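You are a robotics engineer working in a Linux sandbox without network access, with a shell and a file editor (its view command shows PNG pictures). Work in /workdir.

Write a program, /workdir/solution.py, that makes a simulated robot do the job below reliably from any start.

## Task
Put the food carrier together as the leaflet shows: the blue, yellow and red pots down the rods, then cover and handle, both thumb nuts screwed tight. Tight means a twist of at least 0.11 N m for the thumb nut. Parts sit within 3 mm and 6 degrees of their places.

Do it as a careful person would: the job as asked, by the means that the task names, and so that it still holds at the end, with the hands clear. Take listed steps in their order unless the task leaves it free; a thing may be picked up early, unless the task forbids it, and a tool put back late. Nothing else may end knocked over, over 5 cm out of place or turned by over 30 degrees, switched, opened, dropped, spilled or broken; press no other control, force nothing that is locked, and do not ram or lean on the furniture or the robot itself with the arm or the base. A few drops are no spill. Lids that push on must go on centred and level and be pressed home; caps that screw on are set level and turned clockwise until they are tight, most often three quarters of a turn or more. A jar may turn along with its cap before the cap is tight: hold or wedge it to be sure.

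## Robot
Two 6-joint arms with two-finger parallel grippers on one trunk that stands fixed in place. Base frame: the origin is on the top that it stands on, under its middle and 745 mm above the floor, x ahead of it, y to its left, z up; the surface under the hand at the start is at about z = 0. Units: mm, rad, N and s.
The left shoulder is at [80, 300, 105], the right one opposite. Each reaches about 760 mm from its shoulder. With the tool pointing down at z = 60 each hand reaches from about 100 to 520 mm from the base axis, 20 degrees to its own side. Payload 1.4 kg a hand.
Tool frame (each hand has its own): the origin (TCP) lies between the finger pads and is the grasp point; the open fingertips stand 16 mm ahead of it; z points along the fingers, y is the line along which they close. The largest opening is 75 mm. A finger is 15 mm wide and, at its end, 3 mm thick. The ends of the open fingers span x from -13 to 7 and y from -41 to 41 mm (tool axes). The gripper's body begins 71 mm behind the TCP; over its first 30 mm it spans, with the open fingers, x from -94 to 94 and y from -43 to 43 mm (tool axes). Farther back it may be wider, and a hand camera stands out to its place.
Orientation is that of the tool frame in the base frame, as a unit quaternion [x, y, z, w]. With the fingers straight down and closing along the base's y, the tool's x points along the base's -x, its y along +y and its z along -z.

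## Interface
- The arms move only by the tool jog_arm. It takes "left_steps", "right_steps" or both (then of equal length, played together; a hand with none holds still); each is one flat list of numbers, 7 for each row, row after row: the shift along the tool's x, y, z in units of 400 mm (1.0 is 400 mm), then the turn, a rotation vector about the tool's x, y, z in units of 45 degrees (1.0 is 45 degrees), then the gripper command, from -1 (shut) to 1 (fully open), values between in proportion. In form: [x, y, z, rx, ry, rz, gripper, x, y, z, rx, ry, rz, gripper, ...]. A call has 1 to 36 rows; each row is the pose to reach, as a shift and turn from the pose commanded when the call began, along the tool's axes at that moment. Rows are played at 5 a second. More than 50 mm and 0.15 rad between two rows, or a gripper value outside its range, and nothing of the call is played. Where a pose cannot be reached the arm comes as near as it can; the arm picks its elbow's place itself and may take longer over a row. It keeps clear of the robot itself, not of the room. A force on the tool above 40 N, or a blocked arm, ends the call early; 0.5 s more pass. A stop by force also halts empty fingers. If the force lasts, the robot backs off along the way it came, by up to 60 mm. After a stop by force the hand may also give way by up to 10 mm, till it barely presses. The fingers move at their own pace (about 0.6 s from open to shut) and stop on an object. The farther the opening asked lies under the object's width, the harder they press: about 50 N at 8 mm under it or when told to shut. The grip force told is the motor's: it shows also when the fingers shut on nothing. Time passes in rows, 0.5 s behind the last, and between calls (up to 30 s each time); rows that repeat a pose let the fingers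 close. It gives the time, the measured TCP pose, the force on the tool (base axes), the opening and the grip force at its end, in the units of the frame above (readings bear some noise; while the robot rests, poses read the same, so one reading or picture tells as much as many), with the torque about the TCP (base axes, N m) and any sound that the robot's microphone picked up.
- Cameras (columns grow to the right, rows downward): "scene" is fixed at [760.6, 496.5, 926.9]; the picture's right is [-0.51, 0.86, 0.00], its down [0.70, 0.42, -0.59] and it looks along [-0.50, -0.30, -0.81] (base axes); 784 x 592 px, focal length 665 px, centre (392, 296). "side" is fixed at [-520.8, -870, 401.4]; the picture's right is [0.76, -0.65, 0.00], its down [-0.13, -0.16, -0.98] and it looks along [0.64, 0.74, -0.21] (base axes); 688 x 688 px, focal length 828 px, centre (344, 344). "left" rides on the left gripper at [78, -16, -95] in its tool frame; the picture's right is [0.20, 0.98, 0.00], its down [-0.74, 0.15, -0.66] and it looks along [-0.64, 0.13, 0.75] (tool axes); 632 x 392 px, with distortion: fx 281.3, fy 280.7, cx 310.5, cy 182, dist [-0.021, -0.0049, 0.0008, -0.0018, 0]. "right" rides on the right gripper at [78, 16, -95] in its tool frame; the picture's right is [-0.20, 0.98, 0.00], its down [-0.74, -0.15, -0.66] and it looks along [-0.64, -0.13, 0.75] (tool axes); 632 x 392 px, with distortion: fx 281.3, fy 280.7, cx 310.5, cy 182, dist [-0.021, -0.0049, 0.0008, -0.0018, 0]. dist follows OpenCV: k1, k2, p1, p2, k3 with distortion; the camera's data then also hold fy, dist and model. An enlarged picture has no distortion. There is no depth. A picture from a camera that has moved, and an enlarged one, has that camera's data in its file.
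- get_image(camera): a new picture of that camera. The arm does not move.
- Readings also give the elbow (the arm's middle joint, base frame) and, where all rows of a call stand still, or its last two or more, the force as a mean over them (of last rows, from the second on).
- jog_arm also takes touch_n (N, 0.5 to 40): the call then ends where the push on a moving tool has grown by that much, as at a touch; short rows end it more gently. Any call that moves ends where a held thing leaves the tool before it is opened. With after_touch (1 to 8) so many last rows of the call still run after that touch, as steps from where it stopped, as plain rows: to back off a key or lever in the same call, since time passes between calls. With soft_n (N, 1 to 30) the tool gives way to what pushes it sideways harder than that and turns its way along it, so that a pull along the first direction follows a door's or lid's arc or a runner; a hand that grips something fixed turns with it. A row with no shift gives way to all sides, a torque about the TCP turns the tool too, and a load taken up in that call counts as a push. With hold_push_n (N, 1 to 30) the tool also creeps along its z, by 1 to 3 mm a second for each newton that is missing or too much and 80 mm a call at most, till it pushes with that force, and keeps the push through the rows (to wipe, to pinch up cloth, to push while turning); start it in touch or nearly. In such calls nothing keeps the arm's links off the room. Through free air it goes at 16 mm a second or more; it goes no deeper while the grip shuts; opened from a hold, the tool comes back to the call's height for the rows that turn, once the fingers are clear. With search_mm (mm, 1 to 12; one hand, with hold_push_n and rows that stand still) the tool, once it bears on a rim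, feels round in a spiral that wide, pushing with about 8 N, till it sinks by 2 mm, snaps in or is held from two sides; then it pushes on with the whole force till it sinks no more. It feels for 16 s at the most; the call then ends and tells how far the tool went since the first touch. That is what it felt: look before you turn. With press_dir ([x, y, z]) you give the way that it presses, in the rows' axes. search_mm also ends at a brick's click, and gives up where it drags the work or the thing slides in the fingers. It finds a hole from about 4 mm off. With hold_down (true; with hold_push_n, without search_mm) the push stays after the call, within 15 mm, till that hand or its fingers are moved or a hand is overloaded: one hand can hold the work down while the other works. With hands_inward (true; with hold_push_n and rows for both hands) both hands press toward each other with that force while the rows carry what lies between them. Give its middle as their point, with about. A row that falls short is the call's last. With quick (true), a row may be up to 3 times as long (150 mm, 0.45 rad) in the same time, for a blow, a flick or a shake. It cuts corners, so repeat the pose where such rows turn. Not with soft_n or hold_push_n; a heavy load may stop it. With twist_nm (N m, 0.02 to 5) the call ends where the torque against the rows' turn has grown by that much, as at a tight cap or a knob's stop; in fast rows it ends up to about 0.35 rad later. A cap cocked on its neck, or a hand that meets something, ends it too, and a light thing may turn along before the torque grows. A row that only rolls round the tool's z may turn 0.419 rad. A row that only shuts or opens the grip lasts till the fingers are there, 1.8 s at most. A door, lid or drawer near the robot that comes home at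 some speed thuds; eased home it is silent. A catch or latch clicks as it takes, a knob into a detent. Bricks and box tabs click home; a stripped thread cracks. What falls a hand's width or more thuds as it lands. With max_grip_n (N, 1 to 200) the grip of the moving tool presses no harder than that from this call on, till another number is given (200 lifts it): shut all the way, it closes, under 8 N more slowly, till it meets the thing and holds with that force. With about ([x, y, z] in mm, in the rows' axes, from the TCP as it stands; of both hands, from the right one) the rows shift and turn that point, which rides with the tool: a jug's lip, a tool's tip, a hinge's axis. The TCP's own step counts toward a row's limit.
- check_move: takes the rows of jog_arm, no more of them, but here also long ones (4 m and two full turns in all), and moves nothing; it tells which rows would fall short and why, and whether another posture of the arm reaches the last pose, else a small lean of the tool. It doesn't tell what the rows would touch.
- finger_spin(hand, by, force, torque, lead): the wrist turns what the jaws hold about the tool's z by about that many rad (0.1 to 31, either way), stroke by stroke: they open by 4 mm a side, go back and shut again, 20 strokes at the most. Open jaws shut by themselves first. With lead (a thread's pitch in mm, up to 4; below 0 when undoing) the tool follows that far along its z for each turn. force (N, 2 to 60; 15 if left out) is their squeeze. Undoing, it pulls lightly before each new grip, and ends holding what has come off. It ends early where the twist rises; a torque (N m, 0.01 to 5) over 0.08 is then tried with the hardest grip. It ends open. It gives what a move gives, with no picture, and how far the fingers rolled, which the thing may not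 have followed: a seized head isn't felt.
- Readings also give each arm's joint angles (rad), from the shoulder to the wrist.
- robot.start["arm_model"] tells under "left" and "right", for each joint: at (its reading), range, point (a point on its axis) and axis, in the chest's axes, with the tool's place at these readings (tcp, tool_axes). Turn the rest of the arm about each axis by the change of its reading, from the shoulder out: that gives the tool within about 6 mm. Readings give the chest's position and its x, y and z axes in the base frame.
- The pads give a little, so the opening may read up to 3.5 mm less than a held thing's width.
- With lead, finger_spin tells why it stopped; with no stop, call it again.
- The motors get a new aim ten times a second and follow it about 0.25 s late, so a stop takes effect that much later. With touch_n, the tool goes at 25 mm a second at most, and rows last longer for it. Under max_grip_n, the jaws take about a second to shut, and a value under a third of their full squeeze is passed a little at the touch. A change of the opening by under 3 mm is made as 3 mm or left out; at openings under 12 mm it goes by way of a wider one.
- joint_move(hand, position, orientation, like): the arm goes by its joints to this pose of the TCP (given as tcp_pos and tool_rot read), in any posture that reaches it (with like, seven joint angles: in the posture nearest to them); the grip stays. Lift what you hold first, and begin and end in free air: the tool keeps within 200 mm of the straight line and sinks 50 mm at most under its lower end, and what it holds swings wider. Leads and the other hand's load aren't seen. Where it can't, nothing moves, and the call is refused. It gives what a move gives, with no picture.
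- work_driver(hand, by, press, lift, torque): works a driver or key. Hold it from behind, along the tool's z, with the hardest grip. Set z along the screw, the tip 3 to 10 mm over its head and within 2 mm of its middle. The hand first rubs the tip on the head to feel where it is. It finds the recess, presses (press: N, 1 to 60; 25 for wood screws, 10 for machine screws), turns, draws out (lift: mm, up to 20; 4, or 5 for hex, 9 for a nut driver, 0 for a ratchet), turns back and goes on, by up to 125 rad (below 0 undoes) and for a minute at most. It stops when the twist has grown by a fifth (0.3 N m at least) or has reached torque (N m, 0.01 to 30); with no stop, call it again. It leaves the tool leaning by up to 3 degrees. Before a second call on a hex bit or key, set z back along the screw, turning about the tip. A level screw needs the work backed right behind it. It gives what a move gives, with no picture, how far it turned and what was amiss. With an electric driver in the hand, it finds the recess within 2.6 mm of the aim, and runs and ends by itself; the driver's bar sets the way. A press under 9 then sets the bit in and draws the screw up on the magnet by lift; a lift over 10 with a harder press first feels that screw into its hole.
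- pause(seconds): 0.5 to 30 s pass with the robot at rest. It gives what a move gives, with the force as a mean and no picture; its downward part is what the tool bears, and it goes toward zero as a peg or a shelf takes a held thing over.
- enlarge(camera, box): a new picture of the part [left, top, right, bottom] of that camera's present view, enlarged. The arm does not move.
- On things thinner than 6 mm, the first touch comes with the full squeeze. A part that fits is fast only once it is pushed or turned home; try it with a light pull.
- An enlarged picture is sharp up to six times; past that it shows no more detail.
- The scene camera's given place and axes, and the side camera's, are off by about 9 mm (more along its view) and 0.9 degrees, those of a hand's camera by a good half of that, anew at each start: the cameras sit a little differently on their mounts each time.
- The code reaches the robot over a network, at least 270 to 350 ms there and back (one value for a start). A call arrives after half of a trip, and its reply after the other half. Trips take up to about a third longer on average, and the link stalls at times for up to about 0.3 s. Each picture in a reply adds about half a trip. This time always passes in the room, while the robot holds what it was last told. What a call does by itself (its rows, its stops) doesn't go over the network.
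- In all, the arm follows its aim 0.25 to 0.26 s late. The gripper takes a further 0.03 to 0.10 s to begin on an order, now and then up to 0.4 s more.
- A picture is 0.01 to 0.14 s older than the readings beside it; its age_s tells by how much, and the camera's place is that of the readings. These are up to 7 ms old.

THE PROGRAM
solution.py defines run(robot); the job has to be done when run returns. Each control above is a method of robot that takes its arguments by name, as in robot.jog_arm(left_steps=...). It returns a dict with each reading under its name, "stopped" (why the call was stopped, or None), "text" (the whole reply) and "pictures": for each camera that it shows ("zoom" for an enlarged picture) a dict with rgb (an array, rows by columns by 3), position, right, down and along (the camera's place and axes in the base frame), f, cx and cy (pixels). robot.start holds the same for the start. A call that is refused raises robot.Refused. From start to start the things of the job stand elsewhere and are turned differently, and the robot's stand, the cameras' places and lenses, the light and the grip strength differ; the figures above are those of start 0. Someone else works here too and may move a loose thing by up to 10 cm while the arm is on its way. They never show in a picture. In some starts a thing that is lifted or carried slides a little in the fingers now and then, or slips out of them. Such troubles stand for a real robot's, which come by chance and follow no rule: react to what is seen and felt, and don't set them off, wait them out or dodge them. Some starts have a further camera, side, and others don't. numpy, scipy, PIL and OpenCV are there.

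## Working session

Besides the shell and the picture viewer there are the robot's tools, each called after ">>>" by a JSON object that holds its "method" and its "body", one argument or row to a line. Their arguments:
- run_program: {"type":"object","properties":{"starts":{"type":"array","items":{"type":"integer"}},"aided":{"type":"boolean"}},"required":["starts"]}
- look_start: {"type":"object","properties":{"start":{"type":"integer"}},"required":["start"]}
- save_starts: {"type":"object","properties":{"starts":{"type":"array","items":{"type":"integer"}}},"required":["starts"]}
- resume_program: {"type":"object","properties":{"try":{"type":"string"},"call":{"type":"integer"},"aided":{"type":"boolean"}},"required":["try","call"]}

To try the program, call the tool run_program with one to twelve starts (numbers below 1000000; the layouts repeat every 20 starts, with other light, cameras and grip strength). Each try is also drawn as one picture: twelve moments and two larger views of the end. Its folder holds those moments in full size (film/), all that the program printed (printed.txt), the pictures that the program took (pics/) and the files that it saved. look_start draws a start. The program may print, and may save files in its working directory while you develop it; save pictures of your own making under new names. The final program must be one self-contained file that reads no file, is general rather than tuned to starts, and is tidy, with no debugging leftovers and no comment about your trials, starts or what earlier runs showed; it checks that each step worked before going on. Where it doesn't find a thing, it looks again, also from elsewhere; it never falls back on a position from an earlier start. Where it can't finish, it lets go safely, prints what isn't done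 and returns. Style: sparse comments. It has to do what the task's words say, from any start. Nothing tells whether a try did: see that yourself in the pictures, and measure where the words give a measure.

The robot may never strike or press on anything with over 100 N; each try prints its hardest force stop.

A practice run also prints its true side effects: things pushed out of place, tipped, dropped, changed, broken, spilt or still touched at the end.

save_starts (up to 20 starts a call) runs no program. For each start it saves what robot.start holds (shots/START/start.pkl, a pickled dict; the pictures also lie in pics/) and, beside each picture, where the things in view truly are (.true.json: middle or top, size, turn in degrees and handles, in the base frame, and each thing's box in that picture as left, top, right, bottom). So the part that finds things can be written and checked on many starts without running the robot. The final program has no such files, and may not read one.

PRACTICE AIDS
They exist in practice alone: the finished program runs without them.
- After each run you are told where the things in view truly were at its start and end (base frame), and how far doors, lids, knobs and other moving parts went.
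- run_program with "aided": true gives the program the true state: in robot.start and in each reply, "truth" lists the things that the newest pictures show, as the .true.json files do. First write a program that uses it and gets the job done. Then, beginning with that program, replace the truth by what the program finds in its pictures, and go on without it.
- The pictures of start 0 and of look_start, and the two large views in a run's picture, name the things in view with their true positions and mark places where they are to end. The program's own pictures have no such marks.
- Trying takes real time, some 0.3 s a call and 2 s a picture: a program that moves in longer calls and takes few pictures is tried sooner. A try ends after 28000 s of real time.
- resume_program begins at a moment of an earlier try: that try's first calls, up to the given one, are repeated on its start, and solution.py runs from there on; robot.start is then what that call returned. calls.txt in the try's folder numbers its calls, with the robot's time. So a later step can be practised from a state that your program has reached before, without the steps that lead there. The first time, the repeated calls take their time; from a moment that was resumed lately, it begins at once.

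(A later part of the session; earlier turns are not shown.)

```bash
cd /workdir && cat src/d_belief.py src/e_cell.py
```

```text
# -------------------------------------------------------------- estimation

class Belief:
    """One Gaussian over the errors of both arms, of the cameras and of the places of all parts."""

    def __init__(self):
        self.P = np.zeros((0, 0))
        self.members = []

    def enrol(self, member, cov):
        member.slot = slice(len(self.P), len(self.P) + len(cov))
        self.P = block_diag(self.P, cov)
        self.members.append(member)

    def relate(self, node, camera):
        """A node's pose, its derivative as the camera sees it, and its covariance in a picture."""
        (T, J), (C, K) = node.locate(), camera.locate()
        ray = T[:3, 3] - C[:3, 3]
        H = J - carry(ray) @ K
        scatter = spread(0.12, 0.12, 0.004, 0.002) + block_diag(0.004 ** 2 * np.outer(ray, ray), np.zeros((3, 3)))
        return T, H, H @ self.P @ H.T + scatter

    def update(self, node, camera, trace):
        T, H, cov = self.relate(node, camera)
        C = camera.T
        gain = self.P @ H.T @ np.linalg.inv(cov)
        self.P += gain @ (trace.cov - cov) @ gain.T
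        self.P = (self.P + self.P.T) / 2
        step = gain @ drift(trace.T, T)
        wanted = H @ step
        for _ in range(2):
            for member in self.members:
                member.absorb(step[member.slot])
            step = gain @ (wanted - drift(C @ inv(camera.T) @ node.T, T))


def both(T):
    return np.kron(np.eye(2), T[:3, :3])


class Node:
    """A frame whose pose in its parent (None: the base frame) is uncertain."""

    def __init__(self, belief, parent, local, cov):
        self.belief, self.parent, self.local = belief, parent, local
        belief.enrol(self, cov)

    @property
    def T(self):
        return self.parent.T @ self.local if self.parent else self.local

    def anchor(self):
        return self.parent.locate() if self.parent else (np.eye(4), np.zeros((6, len(self.belief.P))))

    def locate(self):
        """The pose and its derivative by the belief's state."""
        A, J = self.anchor()
        T = A @ self.local
        J = carry(T[:3, 3] - A[:3, 3]) @ J
        J[:, self.slot] = both(A)
        return T, J

    def absorb(self, d):
        self.local = nudge(self.local, d)

    def attach(self, parent):
        T, J = self.locate()
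        self.parent = parent
        A, K = self.anchor()
        change = np.eye(len(self.belief.P))
        change[self.slot] = both(A).T @ (J - carry(T[:3, 3] - A[:3, 3]) @ K)
        self.belief.P = change @ self.belief.P @ change.T
        self.local = inv(A) @ T

    def loosen(self, cov):
        R = both(self.anchor()[0])
        self.belief.P[self.slot, self.slot] += R.T @ cov @ R

    def restart(self, parent, local, cov):
        self.parent, self.local = parent, local
        self.belief.P[self.slot] = self.belief.P[:, self.slot] = 0
        self.belief.P[self.slot, self.slot] = cov


class Part(Node):
    """A part with its weight (N) and its place in the frame: a height, and for a nut the rod's end (1 or -1)."""

    def __init__(self, belief, name, shape, weight, seat):
        super().__init__(belief, None, np.eye(4), np.eye(6))
        self.name, self.shape, self.weight, self.seat, self.end = name, shape, weight, seat, 0
        self.known = False


# -------------------------------------------------------------------- arms

AXES = (2, 1, 1, 1, 0, 2)
FRICTION = np.radians([0.22, 0.5, 0.5, 0.58, 0.55, 0.4])
BACKLASH = np.radians([0.15, 0.03, 0.01, 0.03, 0.08, 0.03])
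STIFFNESS = np.array([80, 80, 80, 10, 10, 10]) * 1000.0
OFFSET = np.radians([0.25, 0.3, 0.4, 1.8, 1.3, 1.8])
WANDER = np.radians([0.06, 0.08, 0.06, 0.1, 0.1, 0.1])
FULL_OPENING = 75.0


class Trouble(Exception):
    """A step did not work out."""


class Stopped(Trouble):
    """A move ended early."""


class Arm:
    """An arm and, as a node, its tool. Postures are joint readings without the backlash."""

    def __init__(self, robot, belief, hand):
        self.robot, self.belief, self.hand = robot, belief, hand
        self.seat = pose([60, 300 * SIDE[hand], 0])
        self.base = Node(belief, None, self.seat @ pose(R=ry(-0.015)), spread(6, 3, 0.004, 0.003))
        self.errors = np.r_[0, 0.01, np.zeros(10)]
        belief.enrol(self, np.diag(np.r_[OFFSET, WANDER] ** 2))
        self.command = self.pose_in(robot.start)
        self.reading = inverse(hand, self.command)
        self.side, self.sag = np.zeros(6), np.zeros(6)
        self.q = self.reading.copy()
        self.opening = self.grip = robot.start[hand + "_finger_gap"]
        self.load = None
        self.lens = Lens(robot.start["pictures"][hand])
        self.mount = inv(self.command) @ self.lens.T
        slop = both(self.mount) @ spread(3.5, 7, 0.007, 0.007) @ both(self.mount).T
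        self.camera = Node(belief, self, self.mount, slop)

    def pose_in(self, reply):
        return pose(reply[self.hand + "_tcp_pos"], Rotation.from_quat(reply[self.hand + "_tool_rot"]).as_matrix())

    def frames(self, q):
        lift = self.base.local @ inv(self.seat)
        return [lift @ T for T in links(self.hand, q + self.errors[:6] + self.errors[6:])]

    def tool(self, q):
        return self.frames(q)[-1]

    def solve(self, T):
        q = inverse(self.hand, self.seat @ inv(self.base.local) @ T)
        return None if q is None else q - self.errors[:6] - self.errors[6:]

    def jacobian(self, q, point):
        frames = self.frames(q)
        axes = np.array([T[:3, k] for T, k in zip(frames, AXES)])
        return np.hstack([np.cross(axes, [point - T[:3, 3] for T in frames[:6]]), axes]).T

    @property
    def T(self):
        return self.tool(self.q)

    def locate(self):
        T, (B, J) = self.T, self.base.locate()
        J = carry(T[:3, 3] - B[:3, 3]) @ J
        J[:, self.slot] = np.tile(self.jacobian(self.q, T[:3, 3]), 2)
        return T, J

    def absorb(self, d):
        self.errors = self.errors + d

    def follow(self, reading):
        self.side = np.clip(self.side + (reading - self.reading) / BACKLASH, -1, 1)
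        self.reading = reading
        q = reading - BACKLASH * self.side
        keep = math.exp(-norm(q - self.q) / 0.6)
        self.q = q
        P, wander = self.belief.P, slice(self.slot.start + 6, self.slot.stop)
        self.errors[6:] *= keep
        P[wander] *= keep
        P[:, wander] *= keep
        P[wander, wander] += np.diag(WANDER ** 2) * (1 - keep * keep)

    def hear(self, reply):
        self.follow(inverse(self.hand, self.pose_in(reply)))
        self.opening = reply[self.hand + "_finger_gap"]
        self.reply = reply

    def droop(self, q):
        """What has to be added to a command for the soft joints to rest at q."""
        if not self.load:
            return self.sag
        centre = at(self.tool(q) @ self.load.local, self.load.shape.balls[:, :3].mean(0))
        return self.sag + self.load.weight * self.jacobian(q, centre)[2] / STIFFNESS

    def send(self, commands, **options):
        """Plays one row for each commanded posture; tells whether all were played."""
        for k in range(0, len(commands), 36):
            poses = [forward(self.hand, np.clip(q, JOINT_LOW, JOINT_HIGH)) for q in commands[k:k + 36]]
            rows = []
            for T in poses:
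                step = inv(self.command) @ T
                rows += [*step[:3, 3] / 400, *rotvec(step[:3, :3]) / (math.pi / 4), 2 * self.grip / FULL_OPENING - 1]
            reply = self.robot.jog_arm(**{self.hand + "_steps": [float(x) for x in rows]}, **options)
            self.command = poses[-1]
            if reply["stopped"] or "out of reach" in reply["text"]:
                self.hear(reply)
                self.command = self.pose_in(reply)
                return False
        self.pending = reply
        return True

    def play(self, path, free=True, **options):
        """Moves through postures, leading each joint by its friction; a free move also teaches the sag."""
        commands, last, sense, side = [], self.q, np.zeros(6), self.side
        for q in path:
            sense = np.clip(sense + (q - last) / 0.002, -1, 1)
            side = np.where(np.abs(sense) > 0.5, np.sign(sense), side)
            commands.append(q + self.droop(q) + FRICTION * sense + BACKLASH * side)
            last = q
        if not self.send(commands + [commands[-1], commands[-1] - 0.7 * FRICTION * sense], **options):
            raise Stopped(f"the {self.hand} arm was {self.reply['stopped'] or 'out of reach'}")
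        turned_back = np.ptp([self.q] + list(path), axis=0) > np.abs(last - self.q) + 0.01
        self.side = np.where(turned_back, side, self.side)
        self.reading = np.where(turned_back, inverse(self.hand, self.pose_in(self.pending)), self.reading)
        self.hear(self.pending)
        if free:
            self.sag = np.clip(self.sag + 0.5 * (last - self.q) * (np.abs(sense) > 0.9), -0.06, 0.06)

    def pace(self, corners, step):
        """Rows along a polyline of postures, at most step (mm) apart, easing in and out."""
        corners = np.array(corners)
        tools = [forward(self.hand, q) for q in corners]
        lengths = [max(gap(A, B)[0], 330 * gap(A, B)[1], 350 * np.abs(p - q).max(), 1e-6)
                   for A, B, p, q in zip(tools, tools[1:], corners, corners[1:])]
        marks = np.r_[0, np.cumsum(lengths)]
        n = math.ceil(marks[-1] / step) + (2 if marks[-1] > 6 else 1)
        speed = np.minimum(1, np.minimum(np.arange(1, n + 1) / 2, np.arange(n, 0, -1) / 3))
        along = marks[-1] * np.cumsum(speed) / speed.sum()
        return list(np.stack([np.interp(along, marks, column) for column in corners.T], 1))

    def sweep(self, A, B):
        """Postures along the straight line between two tool poses."""
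        n = math.ceil(max(gap(A, B)[0] / 12, gap(A, B)[1] / 0.08, 1))
        postures = [self.solve(blend(A, B, (k + 1) / n)) for k in range(n)]
        if min(map(slack, postures)) < 0:
            raise Trouble(f"the {self.hand} arm cannot reach")
        return postures

    def glide(self, T, step=20.0, free=True):
        self.play(self.pace([self.q] + self.sweep(self.T, T), step), free)

    def settle(self, T, within, tries=4):
        for _ in range(tries):
            shift, angle = gap(self.T, T)
            if shift + 60 * angle < within:
                break
            self.glide(T, 10.0)

        self.grip = opening
        self.send([inverse(self.hand, self.command)] * 3)
        self.hear(self.pending)

    def blocks(self, q, opening):
        frames = self.frames(q)
        return ([(frames[-1], planes) for planes in hand_solids(SIDE[self.hand], round(opening))]
                + [(frames[k], planes) for k, planes in LINK_SOLIDS])

    def balls(self, q, opening):
        """Balls (centre, radius) that fill the hand, and those that fill the links."""
        frames, hand = self.frames(q), hand_balls(SIDE[self.hand], round(opening))
        return placed(frames[-1], hand), np.array([(*at(frames[k], p), r) for k, p, r in LINK_BALLS])


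def placed(T, balls):
    return np.c_[at(T, balls[:, :3]), balls[:, 3]]


# ---------------------------------------------------- seeing and travelling

DOWN = np.diag([-1.0, 1.0, -1.0])
TRUNK = np.array([[0, 0, 900, 60.0], [60, 300, 170, 60], [60, -300, 170, 60]])
GOOD = 0.6


def tool_axes(heading, pitch, lean=0.0):
    """Fingers down, then pitched toward a heading and leant about it."""
    return rz(heading) @ rx(lean) @ ry(-pitch) @ DOWN


def post_distance(balls, posts):
    out = np.hypot(*(balls[:, None, :2] - posts[:, :2]).T).T - posts[:, 3]
    above = balls[:, 2:3] - posts[:, 2]
    distance = np.where((out > 0) & (above > 0), np.hypot(out, above), np.maximum(out, above))
    return (distance - balls[:, 3:]).min()


class Cell:
    """The robot, the parts and what is believed about them."""

    def __init__(self, robot):
        self.robot, self.belief = robot, Belief()
        self.random = np.random.default_rng(0)
        self.arms = {hand: Arm(robot, self.belief, hand) for hand in SIDE}
        self.lens = Lens(robot.start["pictures"]["scene"])
        slop = both(self.lens.T) @ spread(5, 9, 0.01, 0.01) @ both(self.lens.T).T
        self.scene = Node(self.belief, None, self.lens.T, slop)
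        self.frame = Part(self.belief, "frame", FRAME, 0.0, 0.0)
        self.pots = [Part(self.belief, name + " pot", POT, 2.5, 6.0 + 40 * k)
                     for k, name in enumerate(("blue", "yellow", "red"))]
        self.cover = Part(self.belief, "cover", COVER, 1.5, 123.6)
        self.handle = Part(self.belief, "handle", HANDLE, 1.0, 137.4)
        self.nuts = [Part(self.belief, which + " thumb nut", NUT, 0.4, 147.0) for which in ("first", "second")]
        self.parts = [self.frame, *self.pots, self.cover, self.handle, *self.nuts]
        self.stack = [self.frame]
        self.far_edge = math.inf

    def other(self, arm):
        return self.arms[OTHER[arm.hand]]

    def eye(self, arm):
        """The camera node and lens of an arm, or of the scene camera for None."""
        camera, lens = (arm.camera, arm.lens) if arm else (self.scene, self.lens)
        lens.T = camera.T
        return camera, lens

    def picture(self, arm, points=None):
        """A view, enlarged around the points if any are given; None if they are out of sight."""
        lens = self.eye(arm)[1]
        low, high = np.zeros(2), lens.size.astype(float)
        if points is not None:
            uv, depth = lens.project(points)
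            uv = np.clip(uv[depth > 20], 0, lens.size)
            if not len(uv) or np.ptp(uv, axis=0).min() < 4:
                return None
            half = lens.size * np.clip(((np.ptp(uv, axis=0) + 12) / lens.size).max(), 1 / 6, 1) / 2
            middle = np.clip((uv.min(0) + uv.max(0)) / 2, half, lens.size - half)
            low, high = middle - half, middle + half
        box = [int(round(x)) for x in (*low, *high)]
        pic = self.robot.enlarge(camera=arm.hand if arm else "scene", box=box)["pictures"]["zoom"]
        if arm:
            arm.follow(inverse(arm.hand, camera_pose(pic) @ inv(arm.mount)))
        return View(pic)

    def screens(self, but=(), arms=None):
        """The solids of the arms and of all parts but some."""
        blocks = [b for p in self.parts if p.known and p not in but for b in p.shape.blocks(p.T)]
        return blocks + [b for a in (self.arms.values() if arms is None else arms) for b in a.blocks(a.q, a.opening)]

    def aim(self, view, arm, but):
        camera = self.eye(arm)[0]
        view.T, view.blocks = camera.T, self.screens(but)
        view.blocks = [(T, planes) for T, planes in view.blocks
                       if (planes[:, :3] @ at(inv(T), view.T[:3, 3]) + planes[:, 3]).max() > 0]
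        return camera

    def sight(self, view, arm, part, slop=None):
        """Fits a part in a view and takes that in; slop is how far it may have moved. Returns a good trace or None."""
        if view is None:
            return None
        camera = self.aim(view, arm, [part])
        T, _, cov = self.belief.relate(part, camera)
        trace = lock(view, part.shape, T, cov)
        if trace.share < 0.25 and not (part is self.frame and len(self.stack) > 1 and trace.weight.sum() > 15):
            return None
        if slop is not None and trace.share > 0.4 and (trace.quality() < 0.68 or trace.surprise > 4):
            moved = lock(view, part.shape, T, cov + slop)
            if moved.quality() > max(0.66, trace.quality() + (0.04 if trace.surprise < 4 else -0.01)):
                (self.frame if part.parent is self.frame else part).loosen(slop)
                trace = moved
        if trace.quality() < GOOD or trace.surprise > 6:
            return None
        self.belief.update(part, camera, trace)
        return trace

    def outline(self, parts, margin):
        X = np.vstack([at(p.T, p.shape.rows[::3, :3]) for p in parts])
        return np.vstack([X + margin * d for d in np.vstack([np.eye(3), -np.eye(3)])])

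    def look(self, arm, parts, slop=None, margin=8.0):
        """Takes one picture of some parts and returns those that were seen in it."""
        doubt = max(math.sqrt(np.trace(self.belief.relate(p, self.eye(arm)[0])[2][:3, :3])) for p in parts)
        view = self.picture(arm, self.outline(parts, margin + 1.5 * doubt))
        return [p for p in parts if self.sight(view, arm, p, slop)]

    def look_at_fingers(self, arm):
        """Finds where the hand's camera sits, from the fingertips in its picture."""
        shape = fingertip_shape(arm.opening)
        view = self.picture(arm, at(arm.T, brick((-15, 15), (-58, 58), (-26, 34))))
        view.T = arm.camera.T
        T, _, cov = self.belief.relate(arm, arm.camera)
        trace = lock(view, shape, T, cov)
        if trace.quality() > 0.68 and trace.surprise < 5:
            self.belief.update(arm, arm.camera, trace)
            return True
        return False

    def posts(self, but=()):
        rows = [TRUNK]
        for part in self.parts:
            if part.known and part not in but and not isinstance(part.parent, Arm):
                posts = part.shape.posts
                rows.append(np.c_[at(part.T, posts[:, :3]), posts[:, 3]])
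        return np.vstack(rows)

    def gauge(self, arm, opening, load=None, but=(), beside=None, floor=TRAY):
        """A function of posture: the room (mm) around an arm and its load, given as (shape, pose in the tool).
        beside lists the postures of the other arm that count."""
        posts, other = self.posts(but), self.other(arm)
        neighbours = [b for q in ([other.q] if beside is None else beside) for b in other.balls(q, other.opening)]
        if other.load and beside is None:
            neighbours.append(placed(other.load.T, other.load.shape.balls))
        neighbours = np.vstack(neighbours + [[[0, 0, 1e4, 10]]])
        neighbours = neighbours[(neighbours[:, 3] > 9) | (np.arange(len(neighbours)) % 8 == 0)]

        def room(q):
            hand, limbs = arm.balls(q, opening)
            if load:
                hand = np.vstack([hand, placed(arm.tool(q) @ load[1], load[0].balls)])
            every = np.vstack([hand, limbs])
            x, z, r = every[:, 0], every[:, 2], every[:, 3]
            apart = (cdist(every[:, :3], neighbours[:, :3]) - r[:, None] - neighbours[:, 3]).min()
            folded = (cdist(hand[:, :3], limbs[:7, :3]) - hand[:, 3:] - limbs[:7, 3]).min()
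            return min(post_distance(hand, posts), post_distance(limbs, posts[len(TRUNK):]) if len(posts) > 3 else 99,
                       (z - r - np.where(r > 15, TRAY_RIM, floor)).min(), (self.far_edge + 0.45 * z - x - r).min(), apart - 10, folded - 10)
        return room

    def travel(self, arm, goal):
        """Takes an arm and its load to a posture along a free path."""
        load = (arm.load.shape, arm.load.local) if arm.load else None
        room, start = self.gauge(arm, arm.opening, load), arm.q
        at_start, at_goal = room(start), room(goal)

        def free(corners, wanted):
            rows = np.array(arm.pace(corners, 12.0))
            need = np.minimum(wanted, np.minimum(at_start - 1 + 100 * np.abs(rows - start).max(1),
                                                 at_goal - 1 + 100 * np.abs(rows - goal).max(1)))
            return all(room(rows[k]) > need[k] for k in self.random.permutation(len(rows)))

        def detour(share, size):
            lift = size * abs(self.random.normal()) * np.array([0, -1, 0, 0.5, 0, 0])
            q = start + share * (goal - start) + lift + 0.4 * size * self.random.normal(size=6)
            return np.clip(q, JOINT_LOW + 0.06, np.minimum(JOINT_HIGH - 0.06, [9, 9, 2.25, 9, 9, 9]))

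        ways = [[start, detour(self.random.uniform(0, 0.4), s), detour(self.random.uniform(0.6, 1), s), goal]
                for s in np.linspace(0.05, 0.7, 400)]
        ways.sort(key=lambda way: (np.abs(np.diff(way, axis=0)) @ [3, 3, 3, 1.5, 1.5, 1]).sum())
        for wanted in (30.0, 15.0):
            for way in [[start, goal]] + ways:
                if free(way, wanted):
                    return arm.play(arm.pace(way, 28.0))
        raise Trouble(f"no free path for the {arm.hand} arm")

    def park(self, arm):
        self.travel(arm, np.array([0.25 * SIDE[arm.hand], -0.5, 1.75, 1.2, 0.0, 0.0]))

    def vantage(self, arm, points, distance, elevation, blocks, beside=None, worth=None):
        """A posture from which the arm's camera has a clear view of the points, or None."""
        target = np.mean(points, 0)
        room = self.gauge(arm, arm.opening, beside=beside)
        ahead = math.atan2(*(target - arm.seat[:3, 3])[1::-1])
        best, found = (-math.inf, None), 0
        for _ in range(1500):
            heading, steep = ahead + self.random.uniform(-1.4, 1.4), elevation + 0.25 * self.random.normal()
            far = distance * self.random.uniform(0.9, 1.4)
            R = rz(heading) @ ry(steep + math.pi / 2) @ rz(math.pi / 2 + self.random.uniform(-0.5, 0.5))
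            C = pose(target - far * R[:, 2], R @ rx(-self.random.uniform(0.15, 0.3)))
            q = arm.solve(C @ inv(arm.camera.local))
            if slack(q) < 0.12 or q[2] > 2.25 or room(q) < 30:
                continue
            arm.lens.T = C
            seen = arm.lens.shows(points, 15) & ~hidden(points, C[:3, 3], blocks + arm.blocks(q, arm.opening)[:4])
            score = (4 * seen.mean() - abs(steep - elevation) - far / distance - 0.15 * np.abs(q - arm.q).sum()
                     + (worth(C) if worth else 0))
            best, found = max(best, (score, q), key=lambda b: b[0]), found + 1
            if found >= 80:
                break
        return best[1]
```

```bash
cd /workdir && cat src/f_find.py src/g_job.py
```

```text
# ----------------------------------------------------------- finding things

TABLE = (120, -750), (600, 750)
NUDGED = spread(8, 0.3, 0.002, 0.08)
SLID = spread(3, 3, 0.06, 0.06)
TOUCHED = spread(0.6, 0.3, 0.005, 0.008)


def name_of(trace):
    """What a fitted outline is, going by its colours; None if they don't agree with its shape."""
    if trace.shape is POT:
        eye = at(inv(trace.T), trace.view.T[:3, 3])
        wall = np.array(drum(0, 60.3, 16, 25, 72))
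        r, g, b = colour(trace, wall[wall[:, :2] @ unit(eye[:2]) > 48])
        return "blue pot" if b > 0.72 * r else "yellow pot" if g > 0.69 * r else "red pot"
    if trace.shape is COVER:
        return "cover" if colour(trace, drum(0, 12.2, 19, 24)).sum() < 0.6 * colour(trace, drum(0, 35, 9.5, 9.5)).sum() else None
    if trace.shape is NUT:
        top, side = colour(trace, drum(0, 8, 16.3, 16.3)), colour(trace, drum(0, 13.2, 9, 12, 24))
        return "thumb nut" if top[2] < 0.82 * top[0] and min(top[2] / top[0], side[2] / side[0]) < 0.38 else None
    return "frame" if trace.shape is FRAME else "handle"


def standing(part, T, doubt=60.0):
    """Starts a part's estimate afresh: upright on the table or a tray, within doubt of T."""
    part.restart(None, T, spread(doubt, 0.3 if part.shape is FRAME else 2.0, 0.002, 0 if part.shape is NUT else 0.3))


def discover(cell, arm):
    """Searches one camera's picture for the parts whose places are not known."""
    missing = [p for p in cell.parts if not p.known]
    view = cell.picture(arm)
    camera, finds = cell.aim(view, arm, ()), []
    for probe in {p.shape: p for p in missing}.values():
        for T in candidates(view, probe.shape, 0.0 if probe.shape is FRAME else TRAY, *TABLE, 8):
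            standing(probe, T)
            trace = fit(view, probe.shape, T, T, cell.belief.relate(probe, camera)[2], 4.0)
            if trace.quality() > GOOD and trace.share > 0.45 and name_of(trace):
                finds.append((trace.quality(), probe.shape, pose([*trace.T[:2, 3], T[2, 3]], rz(yaw_of(trace.T)))))
    before = view.T
    for _, shape, T in sorted(finds, key=lambda find: -find[0]):
        wanted = [p for p in missing if not p.known and p.shape is shape]
        seen = camera.T @ inv(before) @ T
        if not wanted or post_distance(placed(seen, shape.posts[:, [0, 1, 2, 2]] * [1, 1, 0, 0]), cell.posts()) < 0:
            continue
        ray = seen[:3, 3] - camera.T[:3, 3]
        T = pose(seen[:3, 3] + ray * (T[2, 3] - seen[2, 3]) / ray[2], rz(yaw_of(seen)))
        standing(wanted[0], T)
        close = cell.picture(arm, cell.outline(wanted[:1], 12))
        if close is None:
            continue
        cell.aim(close, arm, ())
        trace = fit(close, shape, T, T, cell.belief.relate(wanted[0], camera)[2], 5.0)
        name = name_of(trace) if trace.quality() > 0.66 else None
        for part in [p for p in wanted if name and p.name.endswith(name)][:1]:
            standing(part, T)
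            cell.belief.update(part, camera, trace)
            part.known = True
    reach = [p.T[0, 3] + p.shape.posts[0, 3] for p in cell.parts if p.known]
    cell.far_edge = max(reach + [0 if cell.far_edge == math.inf else cell.far_edge - 30]) + 30 if reach else math.inf


def survey(cell, wanted):
    """Looks for missing parts with the scene camera and, while a wanted one is missing, with the hands."""
    free = [arm for arm in cell.arms.values() if not arm.load]
    for arm in free:
        cell.park(arm)
    discover(cell, None)
    for y in (120, 450, -200, 300, 600, -50, -400):
        if all(p.known for p in wanted):
            return
        arm = min(free, key=lambda a: abs(a.seat[1, 3] - y))
        q = cell.vantage(arm, np.array(brick((260, 460), (y - 80, y + 80), (20,))), 340, 1.0, [])
        if q is not None:
            cell.travel(arm, q)
            discover(cell, arm)
            cell.park(arm)
    if not all(p.known for p in wanted):
        raise Trouble("cannot find the " + ", ".join(p.name for p in wanted if not p.known))


def inspect(cell, arm, part):
    """Looks at a loose part from close by, searching for it anew if it has gone."""
    for _ in range(3):
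        if not part.known:
            survey(cell, [part])
        points = at(part.T, part.shape.rows[::6, :3])
        points = points[points[:, 2] > part.T[2, 3] + part.shape.plane - 3]
        q = cell.vantage(arm, points, 330 if part.shape is FRAME else 230, 0.9, cell.screens([part], [cell.other(arm)]))
        if q is None:
            break
        cell.travel(arm, q)
        cell.look_at_fingers(arm)
        if cell.look(arm, [part], NUDGED):
            return
        part.known = False
        discover(cell, arm)
    raise Trouble(f"cannot get a close look at the {part.name}")


# ------------------------------------------------------- taking and placing

# For each kind of part: finger opening to take it, width when held, height of the mouths of its holes.
OPENING = {POT: 26.0, COVER: 46.0, HANDLE: 40.0, NUT: 44.0}
WIDTH = {POT: 4.3, COVER: 22.8, HANDLE: 16.6, NUT: 24.3}
MOUTH = {POT: 27.3, COVER: 6.1, HANDLE: 0.0, NUT: 0.0}
HOVER = ROD_TOP + 18


def degrees(*span):
    return np.radians(np.arange(*span))


def holding(point, R, depth):
    """The tool pose with axes R whose pads meet at a point that lies depth ahead of the TCP."""
    return pose(np.array(point) - depth * R[:, 2], R)


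def nut_grasp(heading, pitch):
    return holding([0, 0, 11], tool_axes(heading, pitch), 16 - (9 - 8 * math.sin(pitch)) / math.cos(pitch))


def grasps(shape):
    """Tool poses in a part's frame, each with a measure of how much it is liked."""
    if shape is POT:
        return [(holding(rz(spot) @ [59, 0, 31], tool_axes(spot + turn_by, pitch), 8),
                 -0.25 * abs(math.cos(spot)) - 0.3 * abs(pitch - 0.4))
                for spot in np.r_[degrees(50, 131, 10), degrees(230, 311, 10)]
                for turn_by in (math.pi / 2, -math.pi / 2) for pitch in degrees(10, 46, 5)]
    if shape is COVER:
        return [(holding([0, 0, 23], tool_axes(heading, pitch), 7), -0.3 * pitch)
                for heading in degrees(0, 360, 10) for pitch in degrees(10, 41, 5)]
    if shape is NUT:
        return [(nut_grasp(heading, pitch), -0.2 * pitch)
                for heading in degrees(0, 360, 15) for pitch in degrees(15, 46, 5)]
    return [(holding([0, 0, 45.2], tool_axes(heading, pitch, lean), 3), -0.3 * math.hypot(pitch - 0.2, lean))
            for heading in (0, math.pi) for pitch in degrees(-10, 41, 5) for lean in degrees(-40, 41, 5)]


def backed(T, distance):
    return T @ pose([0, 0, -distance])


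def on_rods(cell, part, z, spin):
    return cell.frame.T @ pose([part.end * PITCH, 0, z], rz(spin))


def ways_on(cell, part):
    """The ways down the rods, each as poses of the part from the top to its seat."""
    return [[on_rods(cell, part, z, spin) for z in np.linspace(HOVER, part.seat, 4)]
            for spin in degrees(0, 360, 15 if part.end else 180)]


def ways_down(cell, part):
    """The ways of setting a part down on a free spot of the table that both hands reach."""
    posts = cell.posts([part])
    spots = [np.array([x, y, 0.0]) for x in (220, 250, 280) for y in (-20, 10, 40, 70, 200)]
    spot = max(spots, key=lambda p: min(post_distance(np.r_[p, 0][None], posts), 110) - 0.1 * norm(p - [250, 0, 0]))
    return [[pose(spot + z * UP, rz(spin)) for z in (50, 0)] for spin in degrees(0, 360, 15)]


def rating(arm, poses, room):
    """How comfortably an arm passes through some tool poses."""
    postures = []
    for T in poses:
        postures.append(arm.solve(T))
        if slack(postures[-1]) < 0.07 or postures[-1][2] > 2.35:
            return -math.inf
    clear = min(map(room, postures))
    return min(*map(slack, postures), 0.3) + 0.04 * min(clear - 10, 0) if clear > 1 else -math.inf


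def way_chooser(cell, arm, part, ways):
    """A function of the grasp: the rating of the best of the ways, and that way."""
    room, rated = cell.gauge(arm, WIDTH[part.shape] + 11, but=[part], beside=[], floor=-2), {}

    def rate(way, G):
        key = tuple((way[0] @ G).round(2).flat)
        if key not in rated:
            rated[key] = rating(arm, [T @ G for T in way], room)
        return rated[key], way
    return lambda G: max((rate(way, G) for way in ways), key=lambda option: option[0])


def choose_grasp(cell, part, arms, ways):
    """The arm and grasp that serve best for taking a part and for placing it by one of the ways; None if none do."""
    best, T = (-math.inf, None), part.T
    for arm in arms:
        room = cell.gauge(arm, OPENING[part.shape], but=[part], beside=[], floor=T[2, 3] - 2)
        choose_way = way_chooser(cell, arm, part, ways)
        for G, liking in grasps(part.shape):
            score = liking + rating(arm, (shifted(T @ G, 60 * UP), backed(T @ G, 60), T @ G), room)
            if score + 0.3 > best[0]:
                best = max(best, (score + choose_way(G)[0], (arm, G)), key=lambda option: option[0])
    return best[1]


def holds(arm, part):
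    return abs(arm.opening - WIDTH[part.shape]) < 2.8


def take(cell, arm, part, G):
    """Grasps and lifts a part."""
    arm.set_grip(OPENING[part.shape])
    planned = part.T
    cell.travel(arm, arm.solve(backed(planned @ G, 60)))
    for distance in (25, 0, None):
        if not cell.look(arm, [part], NUDGED) or gap(part.T, planned)[0] > 15:
            raise Trouble("it is no longer where it was")
        if distance is not None:
            arm.glide(backed(part.T @ G, distance), 12.0)
    arm.settle(part.T @ G, 2.0)
    arm.set_grip(0.0)
    if not holds(arm, part):
        raise Trouble("the fingers did not close on it")
    part.attach(arm)
    part.loosen(SLID)
    arm.load = part
    arm.glide(shifted(arm.T, 30 * UP), 10.0)
    if not holds(arm, part) or not cell.look(arm, [part], SLID):
        raise Trouble("it did not come up with the hand")


def release(cell, arm, parent, rise):
    part, arm.load = arm.load, None
    part.attach(parent)
    arm.set_grip(WIDTH[part.shape] + 11)
    part.loosen(SLID)
    arm.glide(shifted(arm.T, rise * UP), 15.0)


def set_down(cell, arm):
    """Stands the held part on the table."""
    part = arm.load
    score, (above, below) = way_chooser(cell, arm, part, ways_down(cell, part))(inv(part.local))
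    if score == -math.inf:
        raise Trouble(f"there is nowhere to put the {part.name}")
    cell.travel(arm, arm.solve(above @ inv(part.local)))
    arm.glide(shifted(below, 10 * UP) @ inv(part.local), 10.0)
    arm.glide(shifted(below, -2.5 * UP) @ inv(part.local), 3.0, free=False)
    release(cell, arm, None, 50)
    standing(part, below, 6.0)


def fetch(cell, part, arms):
    """Picks a part up so that it can go on the rods; one that lies badly for that is first set down elsewhere."""
    for _ in range(2):
        if not part.known:
            survey(cell, [part])
        ways = functools.partial(ways_on, cell, part)
        choice = choose_grasp(cell, part, arms, ways())
        direct = bool(choice)
        if not direct:
            ways = functools.partial(ways_down, cell, part)
            choice = choose_grasp(cell, part, cell.arms.values(), ways())
        if choice:
            cell.park(cell.other(choice[0]))
            inspect(cell, choice[0], part)
            choice = choose_grasp(cell, part, choice[:1], ways())
        if not choice:
            break
        take(cell, choice[0], part, choice[1])
        if direct:
            return
        set_down(cell, choice[0])
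    raise Trouble("there is no way to hold it")


# ------------------------------------------------------------- down the rods

def misfit(cell, part):
    """How far the worst of a part's holes is off its rod, and the heights of the holes over the rods' tips."""
    holes = [[x, 0, MOUTH[part.shape]] for x in ((0,) if part.end else (PITCH, -PITCH))]
    x, y, z = at(inv(cell.frame.T) @ part.T, holes).T
    return np.hypot(np.abs(x) - PITCH, y).max(), z - ROD_TOP


def post_watcher(cell, arm, part, postures):
    """Brings the other hand's camera to where it sees the rods' tips past the working arm; returns that arm or None."""
    watcher = cell.other(arm)
    points = [p for k in ((part.end,) if part.end else (1, -1))
              for p in drum(k * PITCH, 5, ROD_TOP - 6, ROD_TOP + 1, 4) + drum(k * PITCH, 14, ROD_TOP + 9, ROD_TOP + 18, 6)]
    blocks = cell.screens([part], []) + arm.blocks(postures[-1], arm.opening)
    blocks += part.shape.blocks(arm.tool(postures[-1]) @ part.local)
    q = cell.vantage(watcher, at(cell.frame.T, points), 240, 0.6, blocks, postures)
    if q is None:
        return None
    cell.travel(watcher, q)
    return watcher


def watch(cell, eyes, part):
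    """Measures a part and the carrier with several cameras."""
    rods = at(cell.frame.T, brick((-95, 95), (-25, 25), (ROD_TOP - 45, ROD_TOP + 10)))
    points = np.vstack([rods, cell.outline([part], 8), cell.outline(cell.stack[3:][-1:] or [part], 4)])
    others = [p for p in dict.fromkeys([*cell.stack[:-3:-1], cell.frame]) if p is not part]
    seen = set()
    for eye in eyes:
        view = cell.picture(eye, points)
        if cell.sight(view, eye, part, SLID if isinstance(part.parent, Arm) else None):
            seen.add(part)
        seen |= {p for p in others if cell.sight(view, eye, p, NUDGED if p is others[0] else None)}
    if part not in seen or len(seen) < 2:
        raise Trouble("it or the carrier is out of sight")


def thread(cell, arm, part):
    """Lowers the held part down the rods onto its seat."""
    score, way = way_chooser(cell, arm, part, ways_on(cell, part))(inv(part.local))
    if score == -math.inf:
        set_down(cell, arm)
        raise Trouble("it cannot go on as it is held")
    spin, level = yaw_of(inv(cell.frame.T) @ way[0]), ROD_TOP - MOUTH[part.shape]

    def place(z):
        return on_rods(cell, part, z, spin) @ inv(part.local)

    cell.travel(arm, arm.solve(place(HOVER)))
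    watcher = post_watcher(cell, arm, part, [arm.solve(place(z)) for z in (part.seat, HOVER, level + 5)])
    eyes = [arm, None] + ([watcher] if watcher else [])
    watch(cell, eyes, part)
    for attempt in range(6):
        for height in (14, 8, 4.5, 3.5, 3.5, 3.5, 3.5, 3.5):
            arm.glide(place(level + height), 6.0)
            watch(cell, eyes, part)
            off, over = misfit(cell, part)
            if off < (0.55 if part.end else 0.8) and over.max() < 6:
                break
        arm.glide(place(level - 5), 3.0, free=False)
        for touched in (cell.frame, part):
            touched.loosen(TOUCHED)
        watch(cell, eyes, part)
        off, over = misfit(cell, part)
        if off < 1.8 and over.max() < -2.2:
            break
    else:
        raise Trouble("it does not go over the rods")
    if level - part.seat > 20:
        arm.glide(place(part.seat + 8), 10.0, free=False)
    arm.glide(place(part.seat - 2), 3.0, free=False)
    cell.frame.loosen(4 * TOUCHED)
    release(cell, arm, cell.frame, HOVER - part.seat)
    watch(cell, eyes, part)
    if not part.end:
        cell.stack.append(part)


def recover(cell):
    reply = cell.robot.pause(seconds=1.0)
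    for arm in cell.arms.values():
        arm.hear(reply)
        if arm.load and not holds(arm, arm.load):
            arm.load.known, arm.load = False, None
        if not arm.load:
            arm.set_grip(min(arm.opening + 11, FULL_OPENING))


def mount(cell, part, arms):
    for _ in range(6):
        try:
            if not any(arm.load for arm in arms):
                fetch(cell, part, arms)
            return thread(cell, part.parent, part)
        except Trouble as trouble:
            print(f"{part.name}: {trouble}")
            recover(cell)
    raise Trouble(f"the {part.name} is not in its place")


# ------------------------------------------------------------ the thumb nuts

GAPE = 35.0


def swing(cell, arm, centre, pitch, but, beside):
    """The widest clockwise run of headings over which the open fingers can go round a nut."""
    room = cell.gauge(arm, GAPE, but=but, beside=beside)
    headings = math.atan2(*(centre - arm.seat[:3, 3])[1::-1]) + degrees(90, -91, -5)
    runs, count = ndimage.label([rating(arm, [pose(centre) @ nut_grasp(h, pitch)], room) > -math.inf for h in headings])
    return max([headings[runs == k + 1] for k in range(count)] + [[]], key=len)


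def best_swing(cell, arm, centre, but, beside):
    """The pitch that gives the widest swing, and that swing."""
    options = [(pitch, swing(cell, arm, centre, pitch, but, beside)) for pitch in degrees(15, 51, 5)]
    return max(options, key=lambda option: min(len(option[1]), 26) - 4 * option[0])


def share_rods(cell):
    """Which end of the carrier each arm screws."""
    def strokes(arm, end):
        centre = at(cell.frame.T, [end * PITCH, 0, 142])
        return 1 / (len(best_swing(cell, arm, centre, cell.nuts, [])[1]) + 0.01)
    left, right = cell.arms.values()
    end = min((1, -1), key=lambda end: strokes(left, end) + strokes(right, -end))
    return {left: end, right: -end}


class Screwer:
    """One hand at work on one nut."""

    def __init__(self, cell, arm, nut):
        self.cell, self.arm, self.nut = cell, arm, nut
        self.heading = self.pitch = None
        self.gripping = False
        self.idle = []

    def centre(self):
        return at(self.cell.frame.T, [self.nut.end * PITCH, 0, self.nut.local[2, 3]])

    def tool(self, heading, rise=0.0):
        return pose(self.centre() + rise * UP) @ nut_grasp(heading, self.pitch)

    def arc(self, heading, rise, step, **options):
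        arm = self.arm
        headings = np.linspace(self.heading, heading, 2 + int(abs(heading - self.heading) / 0.08))[1:]
        postures = [arm.solve(self.tool(h, rise)) for h in headings]
        if min(map(slack, postures)) < 0:
            raise Trouble("the nut is out of reach")
        try:
            arm.play(arm.pace([arm.q] + postures, step), not self.gripping, **options)
        finally:
            self.heading = heading + wrap(math.atan2(-arm.T[0, 1], arm.T[1, 1]) - heading)

    def look(self, eye):
        cell = self.cell
        view = cell.picture(eye, cell.outline([self.nut, cell.handle], 8))
        seen = [cell.sight(view, eye, self.nut, NUDGED), cell.sight(view, eye, cell.handle), cell.sight(view, eye, cell.cover)]
        return bool(seen[0])

    def height(self):
        """How far the nut stands above the handle's foot."""
        foot = at(self.cell.handle.T, [[PITCH, 0, 4], [-PITCH, 0, 4]])
        return self.nut.T[2, 3] - min(foot, key=lambda p: norm(p - self.nut.T[:3, 3]))[2]

    def plan(self, beside):
        self.pitch, self.swing = best_swing(self.cell, self.arm, self.centre(), [self.nut], beside)
        if len(self.swing) < 3:
            raise Trouble(f"there is no room to turn the {self.nut.name}")

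    def come(self, heading):
        """Brings the open fingers down round the nut."""
        self.arm.set_grip(GAPE)
        self.cell.travel(self.arm, self.arm.solve(self.tool(heading, 25)))
        self.look(self.arm)
        self.arm.glide(self.tool(heading, 8), 8.0)
        self.heading = heading

    def grip(self):
        if not self.look(self.arm):
            raise Trouble(f"the {self.nut.name} is out of sight")
        self.arm.settle(self.tool(self.heading), 1.8)
        self.arm.set_grip(0.0)
        if not holds(self.arm, self.nut):
            raise Trouble(f"the fingers missed the {self.nut.name}")
        self.gripping = True

    def let_go(self):
        self.arm.set_grip(GAPE)
        self.gripping = False
        for touched in (self.cell.frame, self.cell.handle):
            touched.loosen(TOUCHED)

    def leave(self):
        self.let_go()
        self.arm.glide(shifted(self.arm.T, 25 * UP), 10.0)

    def regrip(self):
        self.let_go()
        self.arc(self.swing[0], 0.0, 36.0)
        self.grip()

    def twist(self):
        """The torque against clockwise turning, about the nut's axis."""
        reply, hand = self.arm.reply, self.arm.hand
        lever = (self.arm.T[:3, 3] - self.centre()) / 1000
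        return reply[hand + "_torque"][2] + np.cross(lever, reply[hand + "_wrist_force"])[2]

    def turn(self, heading, step, **options):
        """Turns the nut toward a heading; False if it met resistance."""
        before = self.heading
        try:
            self.arc(heading, -1.2, step, **options)
            return True
        except Stopped:
            return False
        finally:
            self.nut.local = shifted(self.nut.local, (self.heading - before) / (2 * math.pi) * UP)
            self.nut.loosen(spread(0, 0.1, 0, 0))

    def run_down(self, clear):
        """Turns the nut down until it stands that far above the handle or meets resistance."""
        for _ in range(90):
            left = (self.height() - clear) * 2 * math.pi
            if left < 0.3:
                return
            if not self.turn(max(self.swing[-1], self.heading - left), 30.0 if self.height() > 1.3 else 12.0, twist_nm=0.1):
                return
            self.idle.append(self.twist())
            self.regrip()
        raise Trouble(f"the {self.nut.name} does not go down")


def run(robot):
    cell = Cell(robot)
    for arm in cell.arms.values():
        arm.play(arm.pace([arm.q, arm.q + [0, -0.25, 0, 0.1, 0, 0]], 20.0))
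    survey(cell, cell.parts)
    return cell
```

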